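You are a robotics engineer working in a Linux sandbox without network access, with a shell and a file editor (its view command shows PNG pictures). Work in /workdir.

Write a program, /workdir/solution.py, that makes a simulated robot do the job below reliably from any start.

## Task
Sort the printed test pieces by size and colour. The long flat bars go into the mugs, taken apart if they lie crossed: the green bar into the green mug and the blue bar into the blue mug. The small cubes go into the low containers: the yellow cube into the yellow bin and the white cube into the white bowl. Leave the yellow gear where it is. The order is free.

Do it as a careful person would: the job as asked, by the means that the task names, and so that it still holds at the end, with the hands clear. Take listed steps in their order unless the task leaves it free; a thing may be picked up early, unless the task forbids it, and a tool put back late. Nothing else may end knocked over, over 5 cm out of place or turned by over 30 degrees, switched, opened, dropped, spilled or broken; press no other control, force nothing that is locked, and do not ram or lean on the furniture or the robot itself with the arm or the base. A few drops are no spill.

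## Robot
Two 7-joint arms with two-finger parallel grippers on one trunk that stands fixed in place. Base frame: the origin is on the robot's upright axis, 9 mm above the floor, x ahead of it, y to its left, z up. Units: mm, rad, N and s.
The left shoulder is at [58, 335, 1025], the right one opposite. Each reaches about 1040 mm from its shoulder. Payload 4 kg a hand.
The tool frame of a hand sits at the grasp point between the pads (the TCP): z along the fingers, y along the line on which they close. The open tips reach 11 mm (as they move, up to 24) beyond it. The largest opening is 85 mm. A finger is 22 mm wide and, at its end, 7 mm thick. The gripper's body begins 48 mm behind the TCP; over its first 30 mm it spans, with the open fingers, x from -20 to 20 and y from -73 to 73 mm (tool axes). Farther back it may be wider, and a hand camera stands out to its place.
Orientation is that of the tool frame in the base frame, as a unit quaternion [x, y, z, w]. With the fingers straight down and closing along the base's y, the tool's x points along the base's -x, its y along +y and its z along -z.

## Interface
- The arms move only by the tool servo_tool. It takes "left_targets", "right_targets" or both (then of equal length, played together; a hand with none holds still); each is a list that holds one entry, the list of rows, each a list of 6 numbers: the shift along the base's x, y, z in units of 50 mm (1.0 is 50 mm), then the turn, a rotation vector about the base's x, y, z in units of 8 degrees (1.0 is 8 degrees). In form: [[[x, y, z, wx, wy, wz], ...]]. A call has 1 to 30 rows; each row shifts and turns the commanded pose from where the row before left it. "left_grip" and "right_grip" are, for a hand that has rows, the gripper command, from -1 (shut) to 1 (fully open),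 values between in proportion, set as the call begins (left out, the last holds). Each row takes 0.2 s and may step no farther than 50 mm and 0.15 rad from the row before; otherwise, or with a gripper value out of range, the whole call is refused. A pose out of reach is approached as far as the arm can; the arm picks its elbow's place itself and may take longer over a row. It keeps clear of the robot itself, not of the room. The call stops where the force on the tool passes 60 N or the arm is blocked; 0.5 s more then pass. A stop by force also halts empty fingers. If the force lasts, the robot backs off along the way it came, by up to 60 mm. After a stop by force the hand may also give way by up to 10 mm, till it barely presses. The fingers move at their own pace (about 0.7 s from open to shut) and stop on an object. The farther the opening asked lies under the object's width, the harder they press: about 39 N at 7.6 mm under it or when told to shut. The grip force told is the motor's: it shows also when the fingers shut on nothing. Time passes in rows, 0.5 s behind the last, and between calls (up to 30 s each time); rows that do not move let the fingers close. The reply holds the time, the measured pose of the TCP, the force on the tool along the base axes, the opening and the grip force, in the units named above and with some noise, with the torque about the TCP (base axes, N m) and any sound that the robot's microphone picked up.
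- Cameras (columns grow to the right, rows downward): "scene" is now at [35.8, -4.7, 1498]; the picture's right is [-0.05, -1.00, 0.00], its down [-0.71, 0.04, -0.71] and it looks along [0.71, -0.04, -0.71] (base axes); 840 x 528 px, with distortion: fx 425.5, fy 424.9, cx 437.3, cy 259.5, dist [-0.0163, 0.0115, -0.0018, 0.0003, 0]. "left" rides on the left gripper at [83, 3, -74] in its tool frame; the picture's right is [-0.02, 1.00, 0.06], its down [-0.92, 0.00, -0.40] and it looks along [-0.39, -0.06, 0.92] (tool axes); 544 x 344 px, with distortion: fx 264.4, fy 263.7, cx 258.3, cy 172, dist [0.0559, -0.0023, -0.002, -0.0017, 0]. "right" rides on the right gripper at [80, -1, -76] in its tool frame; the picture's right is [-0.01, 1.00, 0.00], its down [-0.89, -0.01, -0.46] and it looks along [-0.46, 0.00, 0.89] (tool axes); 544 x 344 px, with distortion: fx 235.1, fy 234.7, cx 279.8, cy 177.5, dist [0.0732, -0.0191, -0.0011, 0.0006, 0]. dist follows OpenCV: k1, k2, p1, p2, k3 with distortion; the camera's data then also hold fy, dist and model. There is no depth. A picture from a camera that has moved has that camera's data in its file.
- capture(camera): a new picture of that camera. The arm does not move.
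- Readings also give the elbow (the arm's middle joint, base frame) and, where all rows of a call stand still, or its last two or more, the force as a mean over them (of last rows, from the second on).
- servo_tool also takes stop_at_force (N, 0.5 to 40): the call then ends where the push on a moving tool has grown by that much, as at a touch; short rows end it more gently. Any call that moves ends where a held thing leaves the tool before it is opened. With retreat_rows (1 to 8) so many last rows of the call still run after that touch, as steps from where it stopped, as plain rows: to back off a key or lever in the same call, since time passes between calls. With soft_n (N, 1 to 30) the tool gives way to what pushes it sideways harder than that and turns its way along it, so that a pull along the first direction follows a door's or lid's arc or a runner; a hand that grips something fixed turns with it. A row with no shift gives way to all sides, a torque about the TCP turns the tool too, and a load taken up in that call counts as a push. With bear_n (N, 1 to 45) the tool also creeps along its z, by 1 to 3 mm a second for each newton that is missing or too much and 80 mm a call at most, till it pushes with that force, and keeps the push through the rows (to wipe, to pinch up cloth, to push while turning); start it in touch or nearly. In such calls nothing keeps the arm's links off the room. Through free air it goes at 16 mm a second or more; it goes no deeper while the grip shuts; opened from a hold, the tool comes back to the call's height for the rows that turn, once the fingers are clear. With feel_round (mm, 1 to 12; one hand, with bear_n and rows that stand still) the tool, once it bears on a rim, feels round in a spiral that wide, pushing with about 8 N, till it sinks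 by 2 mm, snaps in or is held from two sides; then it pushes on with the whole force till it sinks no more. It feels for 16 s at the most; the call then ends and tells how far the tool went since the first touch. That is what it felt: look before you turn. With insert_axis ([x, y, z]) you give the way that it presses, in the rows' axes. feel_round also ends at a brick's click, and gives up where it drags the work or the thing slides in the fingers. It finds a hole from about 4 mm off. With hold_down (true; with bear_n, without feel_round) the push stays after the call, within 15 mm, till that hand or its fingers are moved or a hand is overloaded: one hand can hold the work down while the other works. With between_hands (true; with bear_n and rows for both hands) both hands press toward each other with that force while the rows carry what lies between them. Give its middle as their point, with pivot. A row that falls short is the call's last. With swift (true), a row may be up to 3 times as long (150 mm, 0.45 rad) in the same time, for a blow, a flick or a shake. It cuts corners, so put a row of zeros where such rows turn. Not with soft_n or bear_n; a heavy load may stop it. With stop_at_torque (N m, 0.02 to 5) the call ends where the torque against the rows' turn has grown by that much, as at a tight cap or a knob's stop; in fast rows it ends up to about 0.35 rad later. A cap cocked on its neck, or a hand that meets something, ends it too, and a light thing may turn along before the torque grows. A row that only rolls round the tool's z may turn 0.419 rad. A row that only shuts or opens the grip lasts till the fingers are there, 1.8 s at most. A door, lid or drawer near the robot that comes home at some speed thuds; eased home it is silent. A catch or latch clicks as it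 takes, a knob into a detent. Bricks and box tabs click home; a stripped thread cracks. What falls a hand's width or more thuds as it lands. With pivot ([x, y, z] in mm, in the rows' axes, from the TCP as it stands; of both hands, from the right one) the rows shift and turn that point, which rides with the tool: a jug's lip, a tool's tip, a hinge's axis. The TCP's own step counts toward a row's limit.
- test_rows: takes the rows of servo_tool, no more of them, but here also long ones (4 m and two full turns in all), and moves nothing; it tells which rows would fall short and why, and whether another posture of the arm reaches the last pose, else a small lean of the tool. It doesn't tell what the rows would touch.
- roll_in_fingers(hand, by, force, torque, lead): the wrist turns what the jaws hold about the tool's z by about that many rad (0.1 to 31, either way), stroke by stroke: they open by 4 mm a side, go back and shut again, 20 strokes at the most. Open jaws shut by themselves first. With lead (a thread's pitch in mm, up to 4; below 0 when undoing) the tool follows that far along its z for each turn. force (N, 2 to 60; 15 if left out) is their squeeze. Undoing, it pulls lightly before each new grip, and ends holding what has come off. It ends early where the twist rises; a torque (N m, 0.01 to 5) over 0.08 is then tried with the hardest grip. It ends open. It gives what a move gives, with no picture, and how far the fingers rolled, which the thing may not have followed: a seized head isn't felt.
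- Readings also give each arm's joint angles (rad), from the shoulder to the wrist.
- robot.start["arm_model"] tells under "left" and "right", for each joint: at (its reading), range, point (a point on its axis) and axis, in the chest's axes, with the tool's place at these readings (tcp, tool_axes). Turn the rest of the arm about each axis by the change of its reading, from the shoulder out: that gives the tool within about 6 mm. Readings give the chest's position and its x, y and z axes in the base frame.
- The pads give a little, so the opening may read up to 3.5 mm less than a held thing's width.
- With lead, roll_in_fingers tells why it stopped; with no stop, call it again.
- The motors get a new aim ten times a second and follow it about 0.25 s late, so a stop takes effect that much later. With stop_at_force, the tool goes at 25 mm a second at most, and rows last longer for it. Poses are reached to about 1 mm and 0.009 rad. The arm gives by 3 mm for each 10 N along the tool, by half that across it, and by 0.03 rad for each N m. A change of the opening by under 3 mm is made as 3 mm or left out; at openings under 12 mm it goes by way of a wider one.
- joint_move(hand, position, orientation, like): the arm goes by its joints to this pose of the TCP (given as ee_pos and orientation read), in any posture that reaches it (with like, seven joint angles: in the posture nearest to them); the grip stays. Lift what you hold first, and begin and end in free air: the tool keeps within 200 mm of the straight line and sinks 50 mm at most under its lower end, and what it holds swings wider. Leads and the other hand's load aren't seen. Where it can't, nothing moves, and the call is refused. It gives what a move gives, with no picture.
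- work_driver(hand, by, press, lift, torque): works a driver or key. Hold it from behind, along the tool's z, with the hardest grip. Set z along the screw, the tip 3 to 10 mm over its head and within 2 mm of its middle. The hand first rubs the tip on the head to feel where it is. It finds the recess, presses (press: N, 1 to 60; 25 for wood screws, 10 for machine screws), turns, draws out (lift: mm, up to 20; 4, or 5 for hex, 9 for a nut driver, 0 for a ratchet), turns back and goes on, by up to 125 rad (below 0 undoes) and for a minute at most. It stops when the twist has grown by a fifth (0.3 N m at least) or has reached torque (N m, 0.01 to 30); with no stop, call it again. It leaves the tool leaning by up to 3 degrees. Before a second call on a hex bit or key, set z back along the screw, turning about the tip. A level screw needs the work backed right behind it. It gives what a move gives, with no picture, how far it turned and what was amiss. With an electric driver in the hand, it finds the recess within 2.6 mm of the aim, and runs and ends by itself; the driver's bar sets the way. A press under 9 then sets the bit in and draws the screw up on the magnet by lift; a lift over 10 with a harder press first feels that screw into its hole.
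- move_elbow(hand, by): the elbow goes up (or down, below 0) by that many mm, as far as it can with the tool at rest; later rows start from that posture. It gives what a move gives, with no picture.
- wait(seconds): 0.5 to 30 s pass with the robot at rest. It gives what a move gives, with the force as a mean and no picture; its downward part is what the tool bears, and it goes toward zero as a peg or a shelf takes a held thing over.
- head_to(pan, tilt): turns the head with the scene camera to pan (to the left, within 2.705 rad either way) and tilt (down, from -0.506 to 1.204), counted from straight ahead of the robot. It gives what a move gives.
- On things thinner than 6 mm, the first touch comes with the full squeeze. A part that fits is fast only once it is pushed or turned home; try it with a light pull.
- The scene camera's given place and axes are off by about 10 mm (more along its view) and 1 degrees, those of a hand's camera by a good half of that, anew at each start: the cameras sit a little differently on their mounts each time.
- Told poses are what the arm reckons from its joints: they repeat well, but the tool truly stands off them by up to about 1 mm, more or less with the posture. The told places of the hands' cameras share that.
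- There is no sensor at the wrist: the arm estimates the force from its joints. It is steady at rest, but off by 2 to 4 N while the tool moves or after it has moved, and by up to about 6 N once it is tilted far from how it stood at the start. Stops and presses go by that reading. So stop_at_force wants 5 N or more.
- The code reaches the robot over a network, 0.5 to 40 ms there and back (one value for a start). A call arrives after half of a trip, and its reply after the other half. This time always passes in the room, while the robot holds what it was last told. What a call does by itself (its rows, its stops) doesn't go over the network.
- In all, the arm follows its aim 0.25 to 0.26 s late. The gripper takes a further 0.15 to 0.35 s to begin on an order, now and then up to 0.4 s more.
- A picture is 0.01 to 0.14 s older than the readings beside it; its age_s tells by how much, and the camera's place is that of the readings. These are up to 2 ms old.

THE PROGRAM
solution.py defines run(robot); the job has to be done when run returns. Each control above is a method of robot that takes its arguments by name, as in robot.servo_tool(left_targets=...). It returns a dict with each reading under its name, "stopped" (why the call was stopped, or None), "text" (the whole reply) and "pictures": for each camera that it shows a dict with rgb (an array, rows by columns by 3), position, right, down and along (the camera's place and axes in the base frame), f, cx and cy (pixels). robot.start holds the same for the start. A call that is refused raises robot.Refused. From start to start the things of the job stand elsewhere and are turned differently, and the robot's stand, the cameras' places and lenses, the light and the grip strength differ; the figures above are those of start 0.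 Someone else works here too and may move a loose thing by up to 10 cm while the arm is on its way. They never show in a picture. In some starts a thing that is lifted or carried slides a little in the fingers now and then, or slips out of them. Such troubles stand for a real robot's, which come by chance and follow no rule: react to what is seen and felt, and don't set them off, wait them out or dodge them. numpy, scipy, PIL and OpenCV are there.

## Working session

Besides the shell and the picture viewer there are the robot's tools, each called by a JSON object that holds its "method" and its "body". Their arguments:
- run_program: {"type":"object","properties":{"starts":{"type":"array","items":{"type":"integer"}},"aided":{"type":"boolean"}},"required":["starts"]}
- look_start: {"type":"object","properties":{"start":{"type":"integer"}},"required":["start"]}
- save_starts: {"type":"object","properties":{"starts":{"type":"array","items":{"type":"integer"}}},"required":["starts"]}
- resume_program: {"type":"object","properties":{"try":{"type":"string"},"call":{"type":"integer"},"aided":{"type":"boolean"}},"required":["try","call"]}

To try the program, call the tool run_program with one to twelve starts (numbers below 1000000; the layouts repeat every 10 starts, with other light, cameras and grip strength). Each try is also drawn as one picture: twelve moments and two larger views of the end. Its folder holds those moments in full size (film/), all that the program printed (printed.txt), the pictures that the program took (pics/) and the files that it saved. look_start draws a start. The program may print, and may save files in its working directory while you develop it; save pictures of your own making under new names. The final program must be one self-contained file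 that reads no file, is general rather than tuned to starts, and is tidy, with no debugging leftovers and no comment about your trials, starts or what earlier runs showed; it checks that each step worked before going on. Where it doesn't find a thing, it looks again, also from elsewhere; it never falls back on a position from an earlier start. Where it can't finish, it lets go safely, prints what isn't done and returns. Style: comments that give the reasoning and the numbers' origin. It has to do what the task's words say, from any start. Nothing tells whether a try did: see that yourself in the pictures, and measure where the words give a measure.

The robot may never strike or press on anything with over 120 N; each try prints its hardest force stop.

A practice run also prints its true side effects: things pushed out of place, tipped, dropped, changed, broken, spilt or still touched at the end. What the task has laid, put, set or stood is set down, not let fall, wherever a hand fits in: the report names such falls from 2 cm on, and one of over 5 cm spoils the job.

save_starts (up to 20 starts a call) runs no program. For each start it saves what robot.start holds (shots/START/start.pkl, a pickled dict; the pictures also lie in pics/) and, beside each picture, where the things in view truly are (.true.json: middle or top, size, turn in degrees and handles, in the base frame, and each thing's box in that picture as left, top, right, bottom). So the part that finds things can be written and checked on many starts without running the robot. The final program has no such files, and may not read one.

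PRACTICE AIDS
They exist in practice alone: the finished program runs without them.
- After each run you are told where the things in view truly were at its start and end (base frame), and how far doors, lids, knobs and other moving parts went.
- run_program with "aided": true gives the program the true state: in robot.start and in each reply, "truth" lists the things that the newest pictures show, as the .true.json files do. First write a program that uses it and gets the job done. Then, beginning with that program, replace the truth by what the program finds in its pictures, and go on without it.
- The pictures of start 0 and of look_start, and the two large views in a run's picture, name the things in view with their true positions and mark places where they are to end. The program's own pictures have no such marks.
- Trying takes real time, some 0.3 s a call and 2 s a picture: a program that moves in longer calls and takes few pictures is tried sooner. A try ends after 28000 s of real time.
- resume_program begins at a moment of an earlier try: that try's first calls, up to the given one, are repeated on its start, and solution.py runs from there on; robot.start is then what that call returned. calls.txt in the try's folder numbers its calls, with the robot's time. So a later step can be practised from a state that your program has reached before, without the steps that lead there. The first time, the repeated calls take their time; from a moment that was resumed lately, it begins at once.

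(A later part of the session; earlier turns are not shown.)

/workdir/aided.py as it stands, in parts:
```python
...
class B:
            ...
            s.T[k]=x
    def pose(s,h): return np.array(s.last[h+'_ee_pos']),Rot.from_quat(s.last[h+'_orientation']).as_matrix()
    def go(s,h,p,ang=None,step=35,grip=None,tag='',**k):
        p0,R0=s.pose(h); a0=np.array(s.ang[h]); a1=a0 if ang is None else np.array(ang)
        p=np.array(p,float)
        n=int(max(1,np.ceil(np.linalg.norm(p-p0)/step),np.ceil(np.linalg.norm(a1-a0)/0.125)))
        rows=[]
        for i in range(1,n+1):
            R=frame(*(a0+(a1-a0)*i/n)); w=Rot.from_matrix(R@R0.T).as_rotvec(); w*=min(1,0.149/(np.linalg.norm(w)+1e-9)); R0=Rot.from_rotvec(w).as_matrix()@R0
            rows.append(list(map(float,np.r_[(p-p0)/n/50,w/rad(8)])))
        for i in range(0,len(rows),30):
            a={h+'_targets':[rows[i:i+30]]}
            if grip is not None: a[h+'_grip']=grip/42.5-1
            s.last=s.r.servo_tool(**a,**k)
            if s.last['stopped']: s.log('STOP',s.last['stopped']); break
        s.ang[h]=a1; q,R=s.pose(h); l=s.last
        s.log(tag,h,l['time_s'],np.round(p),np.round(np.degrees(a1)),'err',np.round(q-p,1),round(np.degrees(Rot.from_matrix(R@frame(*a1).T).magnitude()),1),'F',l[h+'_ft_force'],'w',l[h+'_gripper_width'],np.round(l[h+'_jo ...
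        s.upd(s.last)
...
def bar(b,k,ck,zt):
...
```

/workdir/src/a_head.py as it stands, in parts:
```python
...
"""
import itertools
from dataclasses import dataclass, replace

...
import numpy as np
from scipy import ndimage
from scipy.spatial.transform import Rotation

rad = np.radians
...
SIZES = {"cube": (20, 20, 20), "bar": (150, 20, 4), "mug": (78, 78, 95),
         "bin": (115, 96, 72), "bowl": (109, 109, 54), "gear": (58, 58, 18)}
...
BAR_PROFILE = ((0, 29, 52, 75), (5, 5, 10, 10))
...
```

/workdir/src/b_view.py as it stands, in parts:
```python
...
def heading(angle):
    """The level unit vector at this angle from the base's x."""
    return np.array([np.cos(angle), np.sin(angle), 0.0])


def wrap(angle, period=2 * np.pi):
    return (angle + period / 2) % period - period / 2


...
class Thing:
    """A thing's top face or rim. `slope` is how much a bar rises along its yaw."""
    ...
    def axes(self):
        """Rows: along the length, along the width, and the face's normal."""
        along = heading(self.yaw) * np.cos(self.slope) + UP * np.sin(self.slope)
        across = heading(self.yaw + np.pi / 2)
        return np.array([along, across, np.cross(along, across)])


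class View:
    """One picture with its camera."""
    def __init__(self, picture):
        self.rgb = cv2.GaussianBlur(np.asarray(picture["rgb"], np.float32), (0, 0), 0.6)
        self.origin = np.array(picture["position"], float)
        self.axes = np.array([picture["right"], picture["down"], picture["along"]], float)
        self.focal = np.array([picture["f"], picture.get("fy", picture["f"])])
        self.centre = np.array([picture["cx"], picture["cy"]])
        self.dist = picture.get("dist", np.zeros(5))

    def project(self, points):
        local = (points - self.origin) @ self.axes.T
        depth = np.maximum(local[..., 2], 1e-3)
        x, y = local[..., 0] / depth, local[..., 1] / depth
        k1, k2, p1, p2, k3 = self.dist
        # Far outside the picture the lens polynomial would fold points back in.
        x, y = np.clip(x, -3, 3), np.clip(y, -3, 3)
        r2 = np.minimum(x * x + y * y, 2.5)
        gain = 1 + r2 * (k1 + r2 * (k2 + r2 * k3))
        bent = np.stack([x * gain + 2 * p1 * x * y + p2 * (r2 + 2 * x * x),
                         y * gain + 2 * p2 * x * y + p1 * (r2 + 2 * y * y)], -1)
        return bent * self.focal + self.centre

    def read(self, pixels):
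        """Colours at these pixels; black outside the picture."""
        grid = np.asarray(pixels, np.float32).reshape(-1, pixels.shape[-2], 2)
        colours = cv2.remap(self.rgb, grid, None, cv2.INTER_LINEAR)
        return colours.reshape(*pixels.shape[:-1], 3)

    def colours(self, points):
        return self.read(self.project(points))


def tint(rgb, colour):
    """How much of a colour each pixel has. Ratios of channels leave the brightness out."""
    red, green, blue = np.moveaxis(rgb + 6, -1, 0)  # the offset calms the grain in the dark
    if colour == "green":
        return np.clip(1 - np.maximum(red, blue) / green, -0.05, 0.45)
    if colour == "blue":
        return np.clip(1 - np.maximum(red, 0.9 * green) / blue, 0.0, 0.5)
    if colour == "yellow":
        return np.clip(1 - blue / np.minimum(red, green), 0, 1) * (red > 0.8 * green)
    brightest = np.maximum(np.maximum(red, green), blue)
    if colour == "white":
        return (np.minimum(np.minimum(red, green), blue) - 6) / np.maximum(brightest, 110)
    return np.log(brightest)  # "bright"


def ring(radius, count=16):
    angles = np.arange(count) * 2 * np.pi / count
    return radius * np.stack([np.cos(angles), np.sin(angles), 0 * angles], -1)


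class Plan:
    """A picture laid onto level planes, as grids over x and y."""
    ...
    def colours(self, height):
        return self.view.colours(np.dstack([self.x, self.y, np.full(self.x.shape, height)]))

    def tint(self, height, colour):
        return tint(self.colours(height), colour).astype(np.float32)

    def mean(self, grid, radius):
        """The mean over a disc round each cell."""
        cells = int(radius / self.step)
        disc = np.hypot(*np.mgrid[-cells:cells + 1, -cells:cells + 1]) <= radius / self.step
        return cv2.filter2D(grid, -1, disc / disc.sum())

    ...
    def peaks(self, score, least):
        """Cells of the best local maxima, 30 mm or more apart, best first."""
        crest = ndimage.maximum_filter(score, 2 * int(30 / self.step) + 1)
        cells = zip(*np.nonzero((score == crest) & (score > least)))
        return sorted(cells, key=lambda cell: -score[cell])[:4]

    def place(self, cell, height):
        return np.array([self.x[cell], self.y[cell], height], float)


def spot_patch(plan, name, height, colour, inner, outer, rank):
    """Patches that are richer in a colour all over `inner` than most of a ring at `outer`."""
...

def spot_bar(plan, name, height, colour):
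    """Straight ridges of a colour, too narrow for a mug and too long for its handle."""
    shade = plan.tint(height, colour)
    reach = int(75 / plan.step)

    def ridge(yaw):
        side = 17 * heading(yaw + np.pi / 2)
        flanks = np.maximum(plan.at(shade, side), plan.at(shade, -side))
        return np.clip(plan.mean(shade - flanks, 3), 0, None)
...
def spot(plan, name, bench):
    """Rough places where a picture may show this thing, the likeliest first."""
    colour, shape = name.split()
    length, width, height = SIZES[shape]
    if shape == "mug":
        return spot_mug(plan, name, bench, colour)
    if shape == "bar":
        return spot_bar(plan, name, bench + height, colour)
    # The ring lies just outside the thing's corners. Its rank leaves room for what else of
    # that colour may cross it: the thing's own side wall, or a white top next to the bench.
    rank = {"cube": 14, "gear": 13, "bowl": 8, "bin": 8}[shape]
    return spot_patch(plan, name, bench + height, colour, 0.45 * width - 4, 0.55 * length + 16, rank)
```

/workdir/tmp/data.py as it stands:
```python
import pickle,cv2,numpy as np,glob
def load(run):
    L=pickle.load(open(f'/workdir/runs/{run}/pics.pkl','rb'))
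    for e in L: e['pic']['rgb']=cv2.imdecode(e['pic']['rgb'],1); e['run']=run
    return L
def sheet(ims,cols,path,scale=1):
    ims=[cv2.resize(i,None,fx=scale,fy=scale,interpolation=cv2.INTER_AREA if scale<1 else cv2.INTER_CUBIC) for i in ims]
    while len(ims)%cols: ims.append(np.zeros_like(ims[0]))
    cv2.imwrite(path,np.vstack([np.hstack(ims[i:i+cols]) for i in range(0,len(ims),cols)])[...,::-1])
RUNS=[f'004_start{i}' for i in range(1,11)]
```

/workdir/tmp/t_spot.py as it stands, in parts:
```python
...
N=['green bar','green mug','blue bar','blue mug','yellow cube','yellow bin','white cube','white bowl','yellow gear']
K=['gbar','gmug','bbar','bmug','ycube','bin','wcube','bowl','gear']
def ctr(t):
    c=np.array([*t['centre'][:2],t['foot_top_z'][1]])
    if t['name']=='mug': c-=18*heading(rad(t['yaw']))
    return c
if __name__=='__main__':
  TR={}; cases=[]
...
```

View /workdir/tmp/a.png

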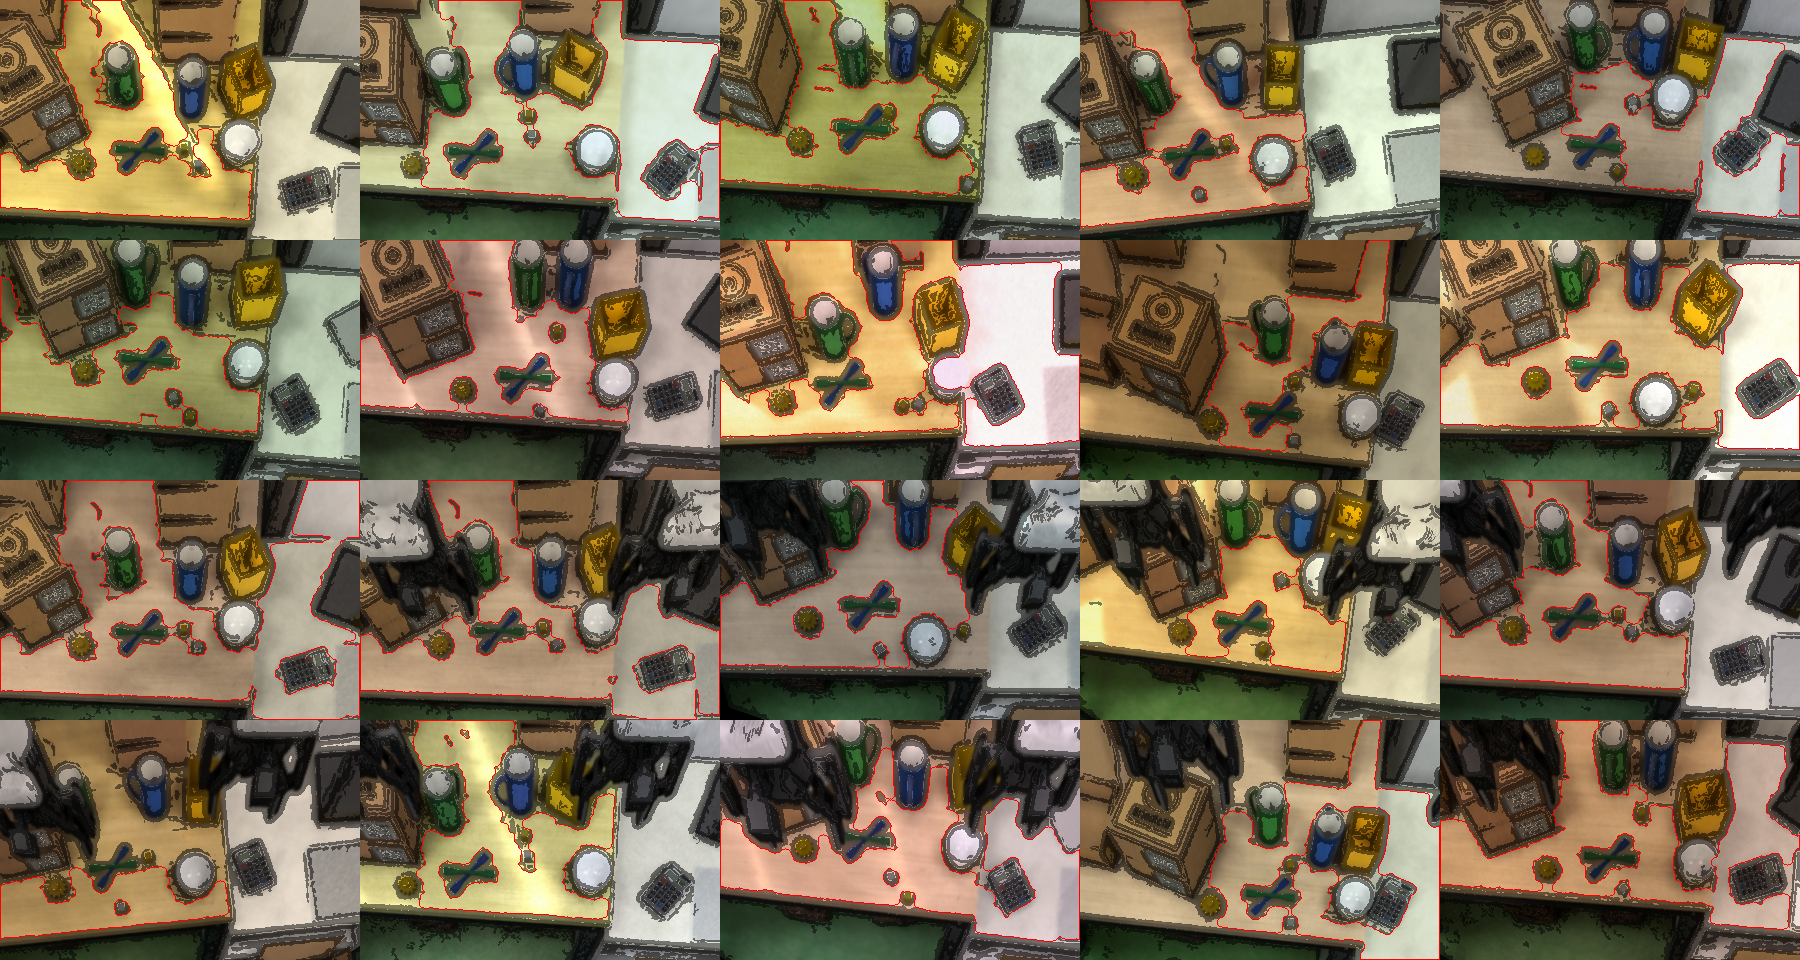

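```bash
cd /workdir; python3 - <<'EOF'
s=open('src/b_view.py').read()
s=s.replace('''        return (np.minimum(np.minimum(red, green), blue) - 6) / np.maximum(brightest, 110)
''','''        # Wood and card are warm, so under any cast white is cooler than they, yet not blue.
        cool = blue / np.maximum(red, green)
        return np.clip(np.minimum(cool, 3.75 - 2 * cool) * np.minimum(brightest / 90, 1), 0.3, None)
''')
s=s.replace('''[:4]

    def place''','''[:8]

    def place''')
s=s.replace('''def spot_bar(''','''def spot_bin(plan, name, bench, colour):
    """The bin is in full colour over a wide disc, both at its foot and at its rim."""
    rim = bench + SIZES["bin"][2]
    score = plan.mean(plan.tint(bench, colour) + plan.tint(rim, colour), 58) / 2
    return [Thing(name, plan.place(cell, rim), score=score[cell])
            for cell in plan.peaks(score, 0.55)]


def spot_bar(''')
s=s.replace('''    if shape == "bar":
        return spot_bar''','''    if shape == "bin":
        return spot_bin(plan, name, bench, colour)
    if shape == "bar":
        return spot_bar''').replace(', "bowl": 8, "bin": 8}',', "bowl": 8}')
open('src/b_view.py','w').write(s)
s=open('src/a_head.py').read()
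s=s.replace("from scipy import ndimage\n","from scipy import ndimage\nfrom scipy.optimize import least_squares\n")
open('src/a_head.py','w').write(s)
EOF
cat > src/c_fit.py <<'EOF'
# ---------------------------------------------------------------------------- outline fits

def face_level(colour, brightness=0.0):
    """A measure that is high on a face of this colour. Brightness tells a lit top from its sides."""
    return lambda rgb: tint(rgb, colour) + brightness * tint(rgb, "bright")


def find_edges(view, points, outward, level, reach):
    """Seek the steepest fall of `level` within `reach` pixels along each outward normal."""
    pixels = view.project(points)
    normals = view.project(points + outward) - pixels
    normals /= np.linalg.norm(normals, axis=1, keepdims=True) + 1e-9
    steps = np.arange(-reach - 1, reach + 1.1, 0.25)
    rgb = view.read(pixels[:, None] + steps[:, None] * normals[:, None])
    levels = ndimage.gaussian_filter1d(level(rgb), 1.5, axis=1)
    falls = levels[:, :-8] - levels[:, 8:]  # over two pixels
    strength = falls.max(1) * (rgb.max(2).min(1) > 0)  # nothing counts at the picture's border
    weights = np.clip((strength - 0.03) / 0.05, 0, 1)  # wood grain falls by less than 0.03
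    return pixels + steps[4:-4][falls.argmax(1), None] * normals, normals, weights


def fit_outline(views, outline, level, start, spread, reaches):
    """Fit a shape's parameters to the edges in some pictures.

    `outline` turns parameters into points and outward normals; `spread` tells how far each
    parameter may plausibly lie from `start`. Returns the parameters and the share of the
    outline that lies on an edge.
    """
    start = params = np.array(start, float)

    def misses(trial):
        points = outline(trial)[0]
        return np.concatenate([((view.project(points) - found) * normals).sum(1)
                               for view, (found, normals, _) in zip(views, edges)])

    for reach in reaches:
        edges = [find_edges(view, *outline(params), level, reach) for view in views]
        weights = np.concatenate([edge[2] for edge in edges])
        for _ in range(4):  # Gauss-Newton, with little trust in edges far off the outline
            miss = misses(params)
            slopes = np.array([misses(params + nudge) - miss for nudge in np.diag(spread) / 1e3]) * 1e3
            trusted = slopes * weights / (1 + (miss / (0.3 * reach)) ** 2) ** 2
            params = params - spread * np.linalg.solve(
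                trusted @ slopes.T + np.eye(len(start)), trusted @ miss + (params - start) / spread)
    return params, float(np.mean(weights * (np.abs(misses(params)) < 1)))


def outline_of(thing):
    """Points round a thing's top face or rim, and their outward normals."""
    half = np.array([thing.length, thing.width, 0]) / 2
    if thing.shape in ("mug", "bowl"):
        outward = ring(1.0, 48)
        points = outward * half
    else:
        count = 40 if thing.shape == "bar" else 8
        points, outward = [], []
        for sign in (1, -1):
            for share in np.linspace(-1, 1, count + 2)[1:-1]:
                waist = np.interp(75 * abs(share), *BAR_PROFILE) / 10 if thing.shape == "bar" else 1
                points.append(half * (share, sign * waist, 0))
                outward.append((0, sign, 0))
            for share in np.linspace(-0.75, 0.75, 8):
                points.append(half * (sign, share, 0))
                outward.append((sign, 0, 0))
    return thing.top + np.array(points) @ thing.axes, np.array(outward) @ thing.axes


def fit_thing(views, guess, rise=15.0):
    """Refine a guess, whose height may be off by `rise`, on one picture or more."""
    def thing_from(params):
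        return Thing(guess.name, params[:3], *params[3:], measured=True)

    is_bar = guess.shape == "bar"
    level = face_level(guess.name.split()[0], {"cube": 0.5, "bar": 0.0}.get(guess.shape, 0.2))
    # A bar that lies partly on its edge looks narrower, so its width is left freer.
    spread = np.array([20, 20, rise, 0.5, 0.3 if is_bar else 1e-3,
                       0.04 * guess.length, (0.2 if is_bar else 0.04) * guess.width])
    reaches = (5, 3, 2, 3) if guess.shape in ("cube", "bar") else (16, 10, 5, 2, 3)
    start = [*guess.top, guess.yaw, guess.slope, guess.length, guess.width]
    params, score = fit_outline(views, lambda p: outline_of(thing_from(p)), level, start, spread, reaches)
    thing = thing_from(params)
    # Sizes vary by some percent only: an outline 15 % off belongs to something else.
    sizes = np.array([thing.length, thing.width]) / SIZES[thing.shape][:2]
    thing.score = score if np.abs(sizes[:1 if is_bar else 2] - 1).max() < 0.15 else 0.0
    return thing


def meet(views, points):
    """Where the sight lines through these points, one for each picture, come closest."""
    rays = [(p - v.origin) / np.linalg.norm(p - v.origin) for v, p in zip(views, points)]
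    across = [np.eye(3) - np.outer(ray, ray) for ray in rays]
    return np.linalg.solve(sum(across), sum(a @ v.origin for a, v in zip(across, views)))


def window(view, place, half, step=1.5):
    return Plan(view, [(c - half, c + half) for c in place[:2]], step)


def cube_guesses(views, guess, bench):
    """Small patches of the cube's colour, or (in a container of that colour) bright ones."""
    sightings = []
    for view in views:
        plan = window(view, guess.top, 130)
        sightings.append([patch.top for colour in (guess.name.split()[0], "bright") for patch in
                          spot_patch(plan, guess.name, guess.top[2], colour, 5, 18, 12)[:4]])
    for pair in itertools.product(*sightings):
        top = meet(views, pair)
        if bench - 30 < top[2] < bench + 60 and np.linalg.norm(views[0].project(top) - views[0].project(pair[0])) < 3:
            yield from (Thing(guess.name, top, yaw) for yaw in rad([0, 30, 60]))


def bar_guesses(views, guess, bench):
    """Bars whose two ends are placed in space from both pictures, so they may lie aslant."""
    sightings = [spot_bar(window(view, guess.top, 190, 2), guess.name, guess.top[2], guess.name.split()[0])[:3]
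                 for view in views]
    for pair in itertools.product(*sightings):
        ways = [heading(pair[0].yaw + wrap(bar.yaw - pair[0].yaw, np.pi)) for bar in pair]
        tail, head = (meet(views, [bar.top + side * bar.length * way for bar, way in zip(pair, ways)])
                      for side in (-0.5, 0.5))
        span = head - tail
        if min(head[2], tail[2]) > bench - 50:
            yield Thing(guess.name, (head + tail) / 2, np.arctan2(span[1], span[0]),
                        np.arcsin(span[2] / np.linalg.norm(span)))


def container_guesses(views, guess, bench):
    """Openings near the guess. From above, a mug shows its white inside."""
    colour = "white" if guess.shape == "mug" else guess.name.split()[0]
    length, width, height = SIZES[guess.shape]
    plan = window(views[0], guess.top, 190, 3)
    patches = spot_patch(plan, guess.name, bench + height, colour, 0.45 * width - 4, 0.55 * length + 10, 8)
    tops = [patch.top for patch in patches if np.linalg.norm((patch.top - guess.top)[:2]) < 75]
    for top in [*tops[:2], guess.top]:
        for yaw in rad(np.arange(0, 180, 30)) if guess.shape == "bin" else [0.0]:
            yield Thing(guess.name, top, yaw)


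def measure(views, guess, bench):
    """The thing that two pictures from above show near the guess, or None."""
    guesses = {"cube": cube_guesses, "bar": bar_guesses}.get(guess.shape, container_guesses)
    fits = [fit_thing(views, start) for start in guesses(views, guess, bench)]
    return max(fits, key=lambda thing: thing.score, default=None)


def tip_reach(opening):
    """How far the fingertips stand beyond the TCP. They swing on links 57.5 mm long."""
    return np.sqrt(57.5 ** 2 - (opening / 2 - 5.7) ** 2) - 32.9


def camera_shift(view, tcp, axes):
    """By how much a hand camera truly stands off its told place, in tool axes, or None.

    It is read from the dark outline of the fully open pads, whose place is known: the front
    edge of each tip, its inner edge, and the pad's far inner edge.
    """
    inner, tip = 42.6, tip_reach(85)
    points, outward = [], []
    for side in (1, -1):
        for share in np.linspace(0, 1, 8):
            points += [(11, side * (inner + 1 + 4 * share), tip), (7 - 14 * share, side * inner, tip),
                       (-11, side * inner, tip - 5 - 26 * share)]
            outward += [(0.7, 0, 0.7), (0, -side * 0.5, 0.8), (-0.3, -side, 0)]
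    points, outward = tcp + np.array(points) @ axes.T, np.array(outward) @ axes.T

    def darkness(rgb):
        return -np.minimum(rgb.max(-1), 150) / 150

    # The told place is off by some 5 mm, so shifts of up to 14 mm are tried before the fit.
    shifts = np.array(list(itertools.product(np.arange(-14, 14.1, 1.0), repeat=3)))
    moved = points - (shifts @ axes.T)[:, None]
    contrast = darkness(view.colours(moved - outward)) - darkness(view.colours(moved + outward))
    start = shifts[np.minimum(contrast, 0.3).mean(1).argmax()]
    shift, score = fit_outline([view], lambda s: (points - axes @ s, outward), darkness,
                               start, np.full(3, 5.0), (3, 2, 3))
    return shift, score


EOF
cat src/a_head.py src/b_view.py src/c_fit.py > tmp/sol.py; cd tmp; python3 t_spot.py; cat > t_cal.py <<'EOF'
from t_spot import *
np.set_printoptions(precision=1,suppress=True)
ims=[]
for r in RUNS:
    L=load(r)
    for h in ('right','left'):
        E=[e for e in L if e['cam']==h and e['last'][h+'_gripper_width']>84]
        S=[]
        for e in E[:3]:
            tcp=np.array(e['last'][h+'_ee_pos']); ax=Rotation.from_quat(e['last'][h+'_orientation']).as_matrix()
            v=View(e['pic']); s,q=camera_shift(v,tcp,ax); S.append((*s,q))
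        print(r[-2:],h[0],*[np.array(s) for s in S],'mount',np.ptp([Rotation.from_quat(e['last'][h+'_orientation']).as_matrix().T@(e['pic']['position']-e['last'][h+'_ee_pos']) for e in E],axis=0).max().round(1))
        s=np.median(S,0)[:3]; o='     '
        for e in E:
            if e['tag'] not in K: continue
            ax=Rotation.from_quat(e['last'][h+'_orientation']).as_matrix(); v=View(e['pic']); v.origin+=ax@s
            t=e['T'][e['tag']]; g=Thing(N[K.index(e['tag'])],ctr(t),rad(t['yaw']+90*(e['tag']=='bin')))
            f=fit_thing([v],g,0.01); o+=f"{e['tag']} {((f.top-g.top)@ax)[:2]} {f.length:.0f}x{f.width:.0f} {f.score:.1f}|"
        print(o)
EOF
python3 t_cal.py
```

```text
t1  gbar 31/ 0 e 9 gmug 39/15 e 9 bbar 41/ 0 e 8 bmug 41/10 e10 ycube 32/15 e 8 bin 70/ 0 e 8 wcube 19/15 e 4 bowl 13/ 0 e 4 gear 21/ 0 e17 0.7
t2  gbar 35/12 e 8 gmug 31/12 e 9 bbar 41/ 0 e 7 bmug 40/ 0 e12 ycube 26/10 e 8 bin 83/ 0 e10 wcube 35/17 e 5 bowl 31/ 7 e 6 0.6
t3  gbar 46/ 0 e23 gmug 37/21 e26 bbar 37/ 0 e27 bmug 35/ 0 e25 ycube 46/14 e33 bin 78/ 0 e29 wcube 29/18 e23 bowl 15/ 9 e27 gear 42/ 0 e34 0.6
t4  gbar 43/11 e12 gmug 46/24 e19 bbar 41/ 0 e16 bmug 45/11 e19 ycube 54/12 e16 bin 80/ 0 e13 wcube 19/11 e20 bowl 15/ 0 e25 0.6
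t5  gbar 36/ 0 e 4 gmug 34/14 e 4 bbar 36/ 0 e 5 bmug 33/ 0 e 8 ycube 34/ 6 e 8 bin 83/ 0 e 8 wcube 25/21 e 8 bowl 15/ 4 e 8 0.6
t6  gbar 41/11 e27 gmug  0/39! bbar 41/ 0 e25 bmug  0/37! ycube 45/21 e25 bin 85/ 0 e36 wcube 17/22!e21 bowl 14/ 0 e20 0.6
t7  gbar 39/ 0 e 5 gmug 40/11 e12 bbar 36/ 0 e 4 bmug 39/ 0 e17 ycube 28/10 e 3 bin 73/ 0 e15 wcube 35/20 e 3 bowl 24/ 5 e 6 gear 19/ 0 e16 0.6
t8  gbar 45/ 0 e 7 gmug 43/19 e 6 bbar 42/ 0 e10 bmug 38/ 0 e 4 ycube 43/ 9 e18 bin 86/ 0 e 9 wcube 29/13 e10 bowl 20/ 0 e11 0.6
t9  gbar 43/ 0 e20 gmug 44/17 e32 bbar 41/ 0 e18 bmug 37/ 9 e37 ycube 40/ 6 e15 bin 86/ 0 e26 wcube 30/26 e14 bowl 25/12 e15 0.6
10  gbar 41/ 0 e34 gmug 42/16 e38 bbar 35/ 0 e37 bmug 35/ 0 e30 ycube 46/14 e38 bin 75/ 0 e25 wcube 16/20!e31 bowl 13/ 0 e32 0.6
t1 r [ 2.6 -1.2  1.6  0.6] [ 2.7 -1.5  1.1  0.6] [ 2.9 -1.5  1.3  0.6] mount 0.6
     bin [ 2.6 -3.6] 113x95 0.8|ycube [ 1.5 -1.6] 20x20 1.0|bowl [ 1.3 -2.2] 109x109 1.0|wcube [ 2.1 -2. ] 20x20 1.0|
t1 l [ 8.8  1.3 -3.7  0.5] [ 8.1  1.2 -2.9  0.5] [ 9.   1.2 -3.8  0.5] mount 0.6
     gmug [ 2.2 -0.3] 79x79 0.7|gbar [ 2.6 -0.3] 152x21 1.0|bmug [2.6 1. ] 80x78 0.8|bbar [2.3 0.3] 152x19 0.9|
t2 r [ 6.6  5.7 -4.8  0.5] [ 8.5  5.  -7.8  0.5] [ 8.1  4.8 -7.4  0.6] mount 0.3
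     bin [4.3 0.9] 111x96 1.0|ycube [ 3.1 -0.3] 21x21 1.0|bowl [ 2.7 -0.2] 109x109 0.0|wcube [3.3 0.6] 21x20 1.0|
t2 l [ 0.3  1.6 -3.1  0.6] [ 3.5  0.9 -3.3  0.6] [-0.1  1.6 -3.   0.6] mount 0.6
     gmug [-0.8  1.2] 78x78 0.4|gbar [0.3 0.4] 148x21 1.0|bmug [-0.5  1. ] 79x77 0.7|bbar [-0.   0.4] 150x19 1.0|
t3 r [-2.9  5.5 -4.   0.6] [-2.9  5.8 -4.8  0.5] [-1.2  6.2 -5.1  0.6] mount 0.4
     bin [ 1.4 -2.5] 112x97 1.0|ycube [-0.1 -1.4] 21x20 1.0|bowl [ 0.8 -2.3] 109x110 1.0|wcube [ 0.6 -1.2] 20x20 1.0|
t3 l [-5.7 -0.1  4.4  0.6] [-2.   0.   4.6  0.7] [-5.8 -0.4  4.8  0.6] mount 0.6
     gmug [-0.4 -2.2] 79x78 0.9|gbar [ 0.6 -0.5] 149x19 1.0|bmug [ 0.4 -2.3] 78x78 0.7|bbar [-1.  -1.2] 153x18 1.0|
t4 r [-1.5 -7.3  8.5  0.8] [  6.  -14.   -0.3   0.6] [-3.2 -7.6  8.4  0.5] mount 0.5
     bin [1.5 1.7] 116x96 0.9|ycube [-0.4  1.6] 21x21 1.0|bowl [0.5 3.6] 109x109 0.0|wcube [1.6 1.6] 20x20 1.0|
t4 l [4.4 1.6 2.3 0.5] [5.1 1.1 1.2 0.6] [4.4 1.4 2.3 0.6] mount 0.5
     gmug [ 1.  -1.8] 79x80 0.9|gbar [ 3.4 -2.1] 150x21 0.9|bmug [ 0.7 -0.8] 80x81 0.8|bbar [ 3.2 -2.2] 150x20 1.0|
t5 r [-1.1  6.2  2.9  0.5] [-0.1  5.9  2.6  0.5] [-2.5  6.6  4.4  0.5] mount 1.0
     bin [ 3.4 -0.7] 114x97 1.0|ycube [2.4 0.1] 21x21 1.0|bowl [ 2.7 -0.5] 109x109 1.0|wcube [ 3.9 -0.1] 20x20 1.0|
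t5 l [ 1.   1.5 -2.   0.5] [ 1.8  0.5 -3.1  0.6] [ 0.2  0.4 -1.6  0.5] mount 0.7
     gmug [ 1.4 -0.6] 79x78 0.0|gbar [ 1.3 -1.2] 149x21 1.0|bmug [ 1.3 -0.9] 78x78 0.9|bbar [ 1.7 -1.3] 149x19 1.0|
t6 r [-0.6 -1.4 -7.8  0.5] [-1.9 -0.7 -6.4  0.6] [-3.  -1.5 -7.3  0.8] mount 0.5
     bin [ 1.3 -0.7] 116x101 1.0|ycube [ 2.1 -0.5] 20x20 1.0|bowl [ 1.  -1.1] 109x109 1.0|wcube [1.6 0.4] 20x20 1.0|
t6 l [ 2.  -3.4 13.2  0.4] [ 6.7 -0.7  8.9  0.6] [ 1.6 -3.7 13.7  0.6] mount 0.5
     gmug [ 2.1 -1.4] 79x78 0.8|gbar [ 2.4 -1.2] 151x20 1.0|bmug [ 1.6 -1.9] 80x78 0.6|bbar [ 1.5 -1.3] 152x19 1.0|
t7 r [-5.8  2.5  3.4  0.5] [  6.3  -6.  -13.3   0.5] [-7.8  2.3  3.6  0.6] mount 0.8
     bin [1.6 0.4] 113x94 0.8|ycube [ 2.8 -1. ] 20x20 1.0|bowl [ 1.8 -1.3] 110x110 0.0|wcube [ 2.9 -1.4] 20x20 1.0|
t7 l [7.3 1.1 0.8 0.6] [7.3 0.9 0.2 0.6] [5.8 1.7 2.8 0.6] mount 0.8
     gmug [2.6 0.4] 79x78 0.7|gbar [ 4.3 -0.2] 149x20 1.0|bmug [ 2.6 -0.6] 77x78 0.7|bbar [ 2.9 -0.2] 152x17 1.0|
t8 r [  0.9   1.4 -12.2   0.6] [  0.9   1.3 -12.5   0.6] [  2.6   0.8 -14.9   0.6] mount 0.4
     bin [2.1 0.7] 113x96 1.0|ycube [3.  2.5] 20x20 1.0|bowl [1.2 1.6] 109x109 1.0|wcube [3.7 1.7] 20x20 1.0|
t8 l [ 2.   0.8 -8.1  0.4] [ 2.1  0.6 -8.   0.6] [ 2.7  0.7 -8.3  0.4] mount 0.5
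     gmug [ 4.  -2.2] 79x78 0.8|gbar [ 4.  -1.8] 149x20 1.0|bmug [ 2.5 -1. ] 77x79 0.9|bbar [ 3.1 -0.9] 152x19 1.0|
t9 r [ 0.1  7.2 -5.2  0.6] [ 2.   6.7 -7.6  0.6] [ 0.3  5.3 -5.9  0.6] mount 0.5
     bin [2.1 1.4] 113x98 1.0|ycube [3.2 0.7] 21x21 1.0|bowl [2.5 0.9] 109x110 0.9|wcube [ 2.5 -0.1] 20x20 1.0|
t9 l [ 8.2 -2.7  3.   0.6] [ 8.2 -2.9  2.6  0.6] [ 8.5 -2.9  2.7  0.6] mount 0.7
     gmug [ 3.3 -0.3] 78x78 0.1|gbar [ 5.4 -0.5] 150x21 1.0|bmug [ 1.6 -0.5] 81x79 0.9|bbar [3.9 0.1] 150x20 1.0|
10 r [ 5.3 -0.3 -6.2  0.6] [ 5.5  1.4 -6.1  0.7] [ 5.4  1.5 -6.2  0.7] mount 0.6
     bin [2.4 0.4] 118x97 1.0|ycube [3.3 0.7] 20x21 1.0|bowl [ 1.8 -0.1] 109x109 1.0|wcube [2.7 0.7] 20x20 1.0|
10 l [ 0.2  2.1 -7.9  0.6] [  0.4   1.9 -11.5   0.7] [  3.    2.  -12.1   0.6] mount 0.8
     gmug [-0.9  0.1] 78x79 0.6|gbar [-0.5  0.3] 150x22 0.9|bmug [-1.1 -0.2] 78x79 0.9|bbar [-0.9  0.5] 150x20 1.0|
```

```bash
cd /workdir/tmp; cat > t_fin.py <<'EOF'
from t_spot import *
ims=[]
for r in RUNS[:6]:
    L=load(r)
    for h in ('right','left'):
        e=[e for e in L if e['cam']==h and e['last'][h+'_gripper_width']>84][0]
        tcp=np.array(e['last'][h+'_ee_pos']); ax=Rotation.from_quat(e['last'][h+'_orientation']).as_matrix()
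        v=View(e['pic']); s,q=camera_shift(v,tcp,ax); v.origin+=ax@s
        side=1 if h=='left' else -1
        c=v.project(tcp+ax@[0,side*46,-3]).astype(int)-45; c[1]=min(c[1],344-90); S=4
        im=cv2.resize(e['pic']['rgb'][c[1]:c[1]+90,c[0]:c[0]+90],None,fx=S,fy=S,interpolation=cv2.INTER_CUBIC)
        im=(255*(im/255.)**.7).astype(np.uint8); t=tip_reach(85)
        for x in (11,-11):
          for y in (42.6,49.6):
            for z in (t,t-37.5):
                p=(v.project(tcp+ax@[x,side*y,z])-c+.5)*S; cv2.circle(im,tuple(p.astype(int).tolist()),2,(255,0,0),-1)
        ims.append(im)
sheet(ims,4,'a.png')
EOF
python3 t_fin.py
```

```text
(no output)
```

View /workdir/tmp/a.png

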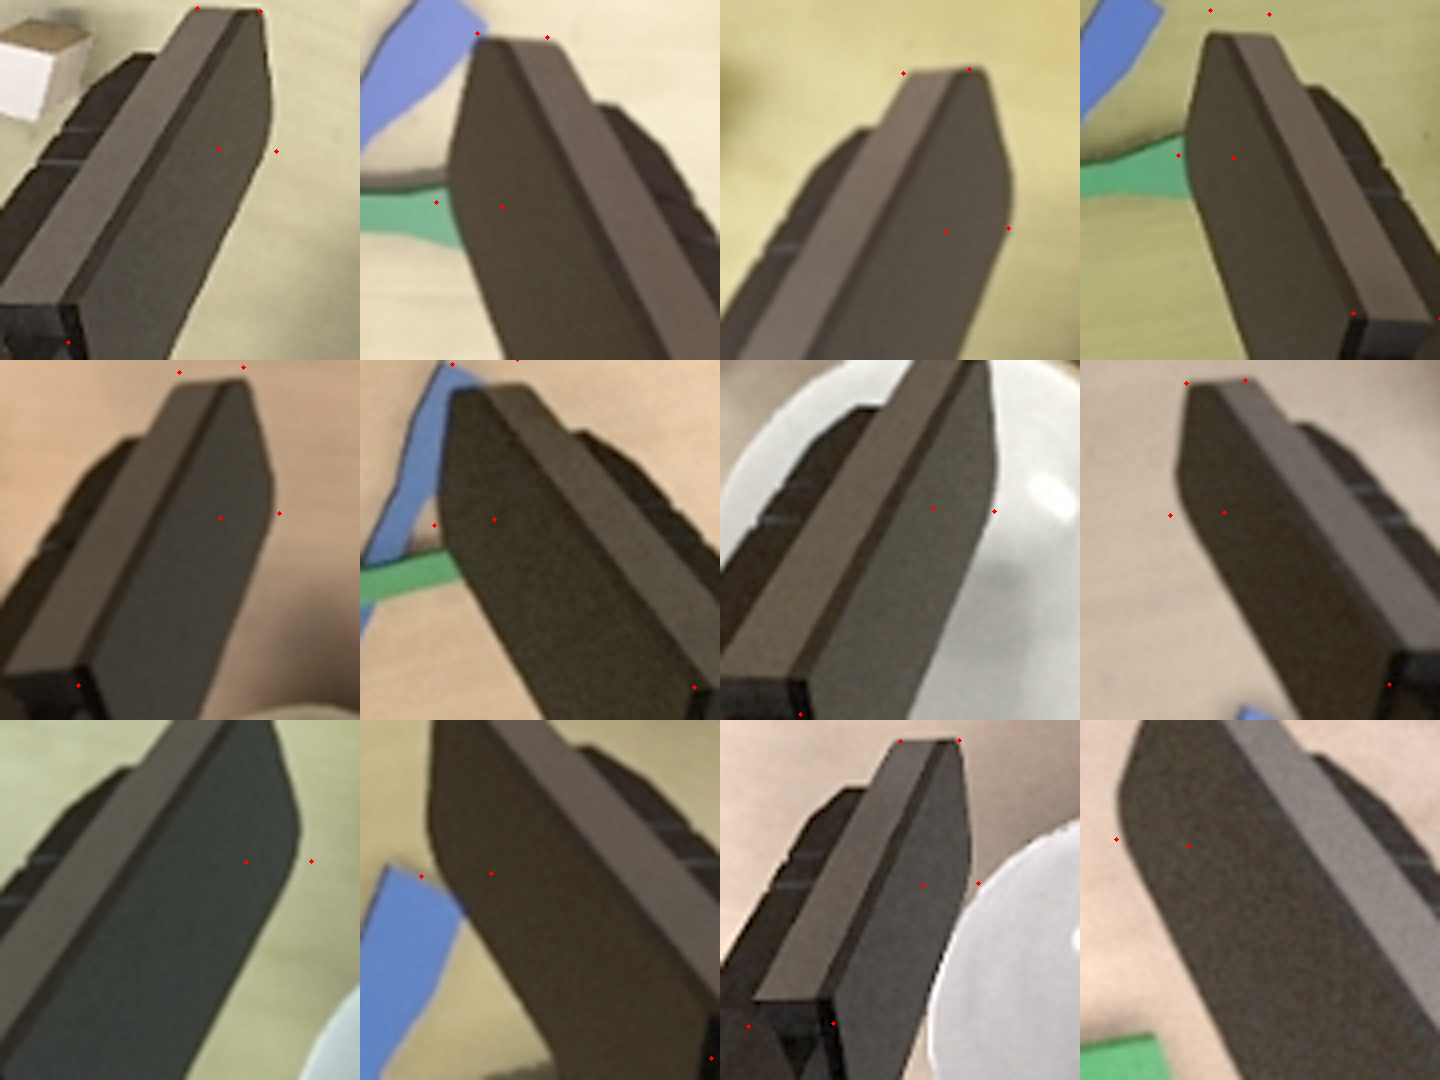

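```bash
cd /workdir/tmp; cat > t_true.py <<'EOF'
from t_spot import *
import copy
np.set_printoptions(precision=2,suppress=True,linewidth=150)
def corr(v,ax,p):
    w=copy.copy(v); w.origin=v.origin+ax@p[:3]; w.axes=Rotation.from_rotvec(rad(p[3:6])).as_matrix()@v.axes
    if len(p)>6: w.focal=v.focal*(1+p[6]/100)
    return w
def pose(e): h=e['cam']; return np.array(e['last'][h+'_ee_pos']),Rotation.from_quat(e['last'][h+'_orientation']).as_matrix()
if __name__=='__main__':
  OUT={}
  for r in RUNS:
    L=load(r)
    for h in ('right','left'):
        E=[e for e in L if e['cam']==h and (e['tag'] in K or e['tag'].endswith(' at'))]
        V=[View(e['pic']) for e in E]
        p=np.r_[np.median([camera_shift(v,*pose(e))[0] for e,v in zip(E,V) if e['tag'] in K],0),0,0,0,0]
        obs=[]
        for e,v in zip(E,V):
            ax=pose(e)[1]; w=corr(v,ax,p)
            for k in ('gbar','bbar','ycube','wcube','bowl','bin','gmug','bmug'):
                t=e['T'][k]
                if t['tilt']>1 or (k in('bin','gmug','bmug','bowl') and e['tag']!=k): continue
                g=Thing(N[K.index(k)],ctr(t),rad(t['yaw']+90*(k=='bin'))); px=w.project(outline_of(g)[0])
                if px.min()<5 or px[:,0].max()>539 or px[:,1].max()>339: continue
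                f=fit_thing([w],g,0.01)
                if f.score>0.7 and np.linalg.norm(f.top-g.top)<9:
                    obs.append((v,ax,g.top,w.project(f.top)))
                    if 'bar' in k:
                        for s in(1,-1): obs.append((v,ax,g.top+s*75*g.axes[0],w.project(f.top+s*f.length/2*f.axes[0])))
        res=lambda p:np.r_[np.concatenate([corr(v,ax,p).project(P)-u for v,ax,P,u in obs]),p[:3]/20,p[3:6]/2,p[6]/0.01]
        o=least_squares(res,p,loss='soft_l1'); OUT[r,h]=o.x; print(r[-2:],h[0],len(obs),o.x,np.median(np.abs(o.fun)).round(2))
  pickle.dump(OUT,open('truecal.pkl','wb'))
EOF
python3 t_true.py; cat > t_pad.py <<'EOF'
from t_true import *
C=pickle.load(open('truecal.pkl','rb')); ims=[]; acc=[];acc2=[]
for r in RUNS:
    L=load(r)
    for h in ('right','left'):
        E=[e for e in L if e['cam']==h and e['tag'] in K]
        for side in(1,-1):
            x,z=np.meshgrid(np.arange(-20,20,.1),np.arange(20,-35,-.1)); P=np.dstack([x,0*x+side*42.55,z]); Q=np.dstack([0*x+11,side*(x+50),z])
            for PP,A in((P,acc),(Q,acc2)):
              o=[]
              for e in E:
                tcp,ax=pose(e); o.append(corr(View(e['pic']),ax,C[r,h]).colours(tcp+PP@ax.T).max(-1))
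              A.append(np.median(o,0))
out=[]
for A in (acc,acc2):
    m=np.median(A,0); o=cv2.cvtColor(np.uint8(np.clip(m*1.3,0,255)),cv2.COLOR_GRAY2RGB)
    for k in range(0,550,50): o[k,::3]=(255,0,0)
    for k in range(0,400,50): o[::3,k]=(255,0,0)
    out.append(o)
sheet(out,2,'a.png',1.3)
EOF
python3 t_pad.py
```

```text
t1 r 15 [ 2.41 -1.53 -1.7   0.15 -0.47  0.07 -0.  ] 0.25
t1 l 13 [ 7.37  2.75 -2.96  0.38  0.39 -0.33 -0.  ] 0.2
t2 r 20 [ 5.26  6.66 -6.88  0.27  0.52 -0.23 -0.  ] 0.34
t2 l 18 [ 2.73  3.2  -3.97  0.41  0.53 -0.01  0.  ] 0.22
t3 r 11 [ 0.59  4.35 -8.43  0.59 -0.76 -0.86 -0.  ] 0.36
t3 l 15 [-3.69  0.08  2.78  0.26 -0.17  0.18 -0.  ] 0.33
t4 r 21 [-2.25 -7.75  6.33 -0.12  0.51 -0.21 -0.  ] 0.37
t4 l 12 [ 4.29 -0.68  2.23  0.55 -0.93  0.13 -0.  ] 0.21
t5 r 9 [-2.66  7.01  2.78  0.43  0.19 -0.62 -0.  ] 0.31
t5 l 11 [ 0.04  3.02 -3.99 -0.02  0.28 -0.62 -0.  ] 0.17
t6 r 23 [-3.72 -3.18 -8.71 -0.19 -0.48  0.4  -0.  ] 0.31
t6 l 9 [ 1.62 -2.52 12.03  0.42 -0.03 -0.07 -0.  ] 0.2
t7 r 7 [-8.36  1.52  2.18 -0.12 -0.46 -0.45 -0.  ] 0.38
t7 l 19 [ 5.2   2.15 -0.96  0.24  0.27 -0.18 -0.  ] 0.3
t8 r 11 [ -3.07  -0.82 -19.14  -0.74  -0.15  -0.08  -0.  ] 0.39
t8 l 14 [  0.48  -0.52 -10.11   0.25  -0.64   0.36  -0.  ] 0.3
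t9 r 7 [-0.22  6.26 -9.34  0.22  0.03  0.07 -0.  ] 0.15
t9 l 12 [ 3.29 -3.86  1.12 -0.16 -0.31 -0.07 -0.  ] 0.41
10 r 13 [ 5.25  0.56 -7.72  0.49  0.03 -0.27 -0.  ] 0.25
10 l 18 [  0.42   2.36 -12.21  -0.24   0.19  -0.1   -0.  ] 0.31
```

View /workdir/tmp/a.png

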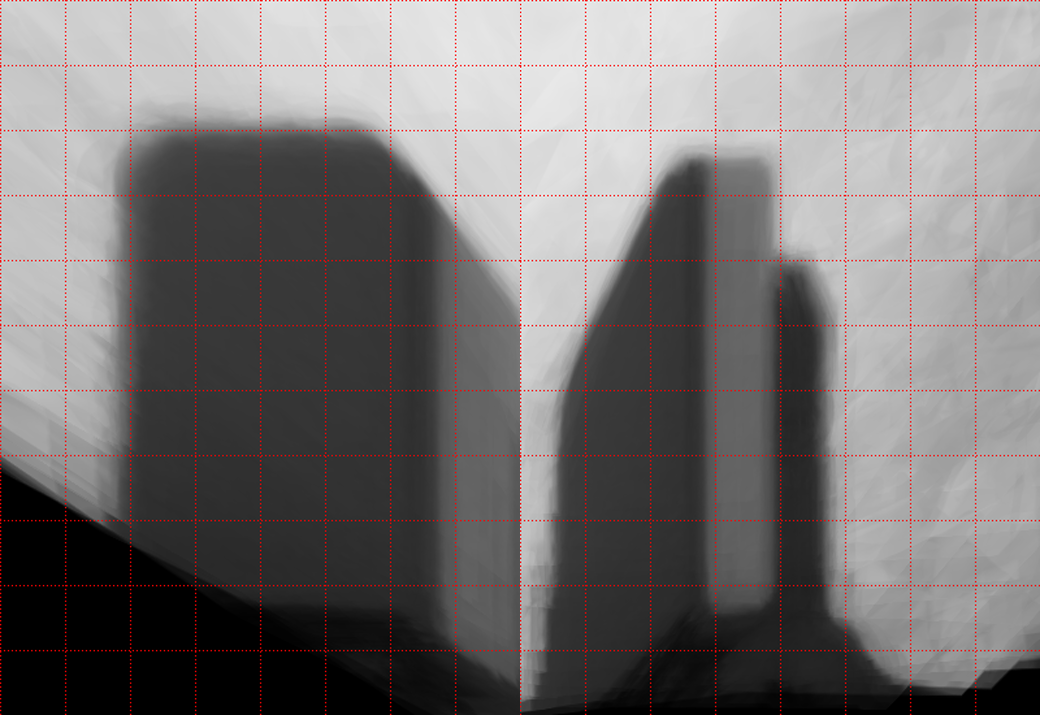

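```bash
cd /workdir; python3 - <<'EOF'
s=open('src/c_fit.py').read()
s=s[:s.index('def camera_shift')]+'''def camera_error(view, tcp, axes):
    """How a hand camera truly sits (see View.corrected), and how well that is shown.

    It is read from the dark outline of the fully open pads, whose place is known: the
    rounded front corner and outer side of each, its tip, and its far inner edge.
    """
    points, outward = [], []
    for side, share in itertools.product((1, -1), np.linspace(0, 1, 8)):
        points += [(11, side * (44 + 4 * share), 8.2), (11, side * 49.6, 6.5 - 4.5 * share),
                   (6 - 12 * share, side * 42.55, 10.2), (-10.5, side * 42.55, 5 - 18 * share)]
        outward += [(0.8, 0, 0.6), (0, side, 0), (0, -side, 0), (0, -side, 0)]
    points, outward = tcp + np.array(points) @ axes.T, np.array(outward) @ axes.T

    def darkness(rgb):
        return -np.minimum(rgb.max(-1), 200) / 200

    def outline(error):
        """The pads where the uncorrected camera would have to find them."""
        true = view.corrected(error)
        return view.origin + (points - true.origin) @ true.axes.T @ view.axes, outward

    # The told place is off by some 5 mm, and more along the view: try all such shifts first.
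    sideways = np.arange(-16, 16.1, 1.0)
    shifts = np.array(list(itertools.product(sideways, sideways, np.arange(-30, 30.1, 1.5))))
    moved = points - (shifts @ view.axes)[:, None]
    contrast = np.concatenate([darkness(view.colours(part - outward)) - darkness(view.colours(part + outward))
                               for part in np.array_split(moved, 8)])
    shift = shifts[np.minimum(contrast, 0.25).mean(1).argmax()]
    return fit_outline([view], outline, darkness, [*shift, 0, 0, 0],
                       np.array([6, 6, 6, 0.002, 0.002, 0.01]), (4, 2, 3))


'''
open('src/c_fit.py','w').write(s)
s=open('src/b_view.py').read()
s=s.replace('''    def project(self''','''    def corrected(self, error):
        """The same picture with its camera shifted and turned, both in the camera's axes."""
        view = copy.copy(self)
        view.origin = self.origin + error[:3] @ self.axes
        view.axes = Rotation.from_rotvec(error[3:]).as_matrix() @ self.axes
        return view

    def project(self''')
open('src/b_view.py','w').write(s)
s=open('src/a_head.py').read()
s=s.replace("import itertools\n","import copy\nimport itertools\n").replace("from scipy.optimize import least_squares\n","")
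open('src/a_head.py','w').write(s)
EOF
cat src/a_head.py src/b_view.py src/c_fit.py > tmp/sol.py; cd tmp; cat > t_cal.py <<'EOF'
from t_true import *
np.set_printoptions(precision=1)
C=pickle.load(open('truecal.pkl','rb')); A=[]
for r in RUNS:
    L=load(r)
    for h in ('right','left'):
        E=[e for e in L if e['cam']==h and e['last'][h+'_gripper_width']>84]; o=''
        for e in E[:3]:
            tcp,ax=pose(e); v=View(e['pic']); t0=time.time(); s,q=camera_error(v,tcp,ax); w=v.corrected(s); t=corr(v,ax,C[r,h])
            P=np.array([0,0,240.]); d=v.axes@((w.origin+P@w.axes)-(t.origin+P@t.axes)); A.append(d)
            o+=f'{d} {q:.2f} '
        print(r[-2:],h[0],o)
print(np.mean(A,0),np.std(A,0),time.time()-t0)
EOF
python3 t_cal.py
```

```text
t1 r [-0.9 -0.6  0.2] 1.00 [-1.2 -0.4  0.1] 1.00 [-1.1 -0.7 -0.1] 0.97 
t1 l [ 0.2 -0.9 -1.4] 0.95 [ 2.9 -2.6 -7.5] 0.42 [ 0.  -1.  -1.5] 0.95 
t2 r [ 0.6 -1.7 -1.4] 0.84 [ 0.5 -1.2 -0.8] 0.69 [ 0.3 -1.3 -1.2] 0.91 
t2 l [ 0.6 -0.7  0.7] 0.89 [ 0.1 -0.5  0.9] 0.91 [ 1.  -0.5  1. ] 0.70 
t3 r [-1.  -0.7  2.5] 0.97 [-1.2 -1.6  2.3] 0.69 [-1.2 -1.2  2.6] 0.92 
t3 l [-0.9 -0.8  1.1] 1.00 [-3.  -2.4 -4.7] 0.63 [-1.1 -0.7  1.5] 1.00 
t4 r [2.1 0.9 1.5] 0.89 [-1.1 -1.1 -5.2] 0.52 [2.2 0.7 1.1] 0.94 
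t4 l [-1.8 -1.  -1.1] 0.80 [-0.  -3.1 -8.1] 0.47 [-2.3 -0.9 -1.6] 0.95 
t5 r [ 0.  -1.1 -0.3] 0.97 [-0.2 -1.8 -0.5] 0.90 [-0.1 -1.  -0.1] 0.95 
t5 l [-0.8  0.2 -0.3] 0.97 [-1.2  0.2  0. ] 0.96 [-0.5  0.2 -0.3] 0.97 
t6 r [-0.8 -0.6  0. ] 0.81 [-0.7 -0.3 -0.4] 0.99 [-1.1 -0.9  0.2] 0.83 
t6 l [-0.3 -0.9 -0.3] 0.76 [ 1.6 -2.5 -5.6] 0.67 [-0.4 -0.8 -0.4] 0.88 
t7 r [-1.2 -0.7  0.5] 0.83 [-4.1 -0.7 -6.1] 0.50 [-1.4 -0.6  0.6] 0.84 
t7 l [ 0.3 -1.5  0.6] 0.94 [ 0.4 -1.4  0.2] 0.72 [-0.  -1.5  0.4] 0.80 
t8 r [ 0.9 -1.9  2.2] 0.95 [ 1.  -1.9  2.2] 0.98 [ 1.1 -2.1  1.4] 0.97 
t8 l [-1.3 -2.4  0.2] 0.67 [-1.6 -2.   0.8] 0.84 [-1.  -2.5  0.6] 0.78 
t9 r [ 0.3 -1.5  0.6] 0.88 [ 0.5 -1.4  0.7] 0.87 [-0.2 -1.3  0.7] 0.95 
t9 l [-0.  -2.4 -0.4] 0.81 [-0.4 -1.9 -0.5] 0.81 [-0.5 -2.3 -0.8] 0.86 
10 r [ 0.  -1.1 -0.7] 1.00 [ 0.3 -1.4 -0.3] 1.00 [ 0.4 -1.3 -0.5] 1.00 
10 l [ 0.5  0.5 -0.3] 0.88 [ 0.5  0.  -0.6] 0.99 [ 0.6  0.6 -0.7] 0.83 
[-0.3 -1.1 -0.4] [1.2 0.9 2.2] 0.4689188003540039
```

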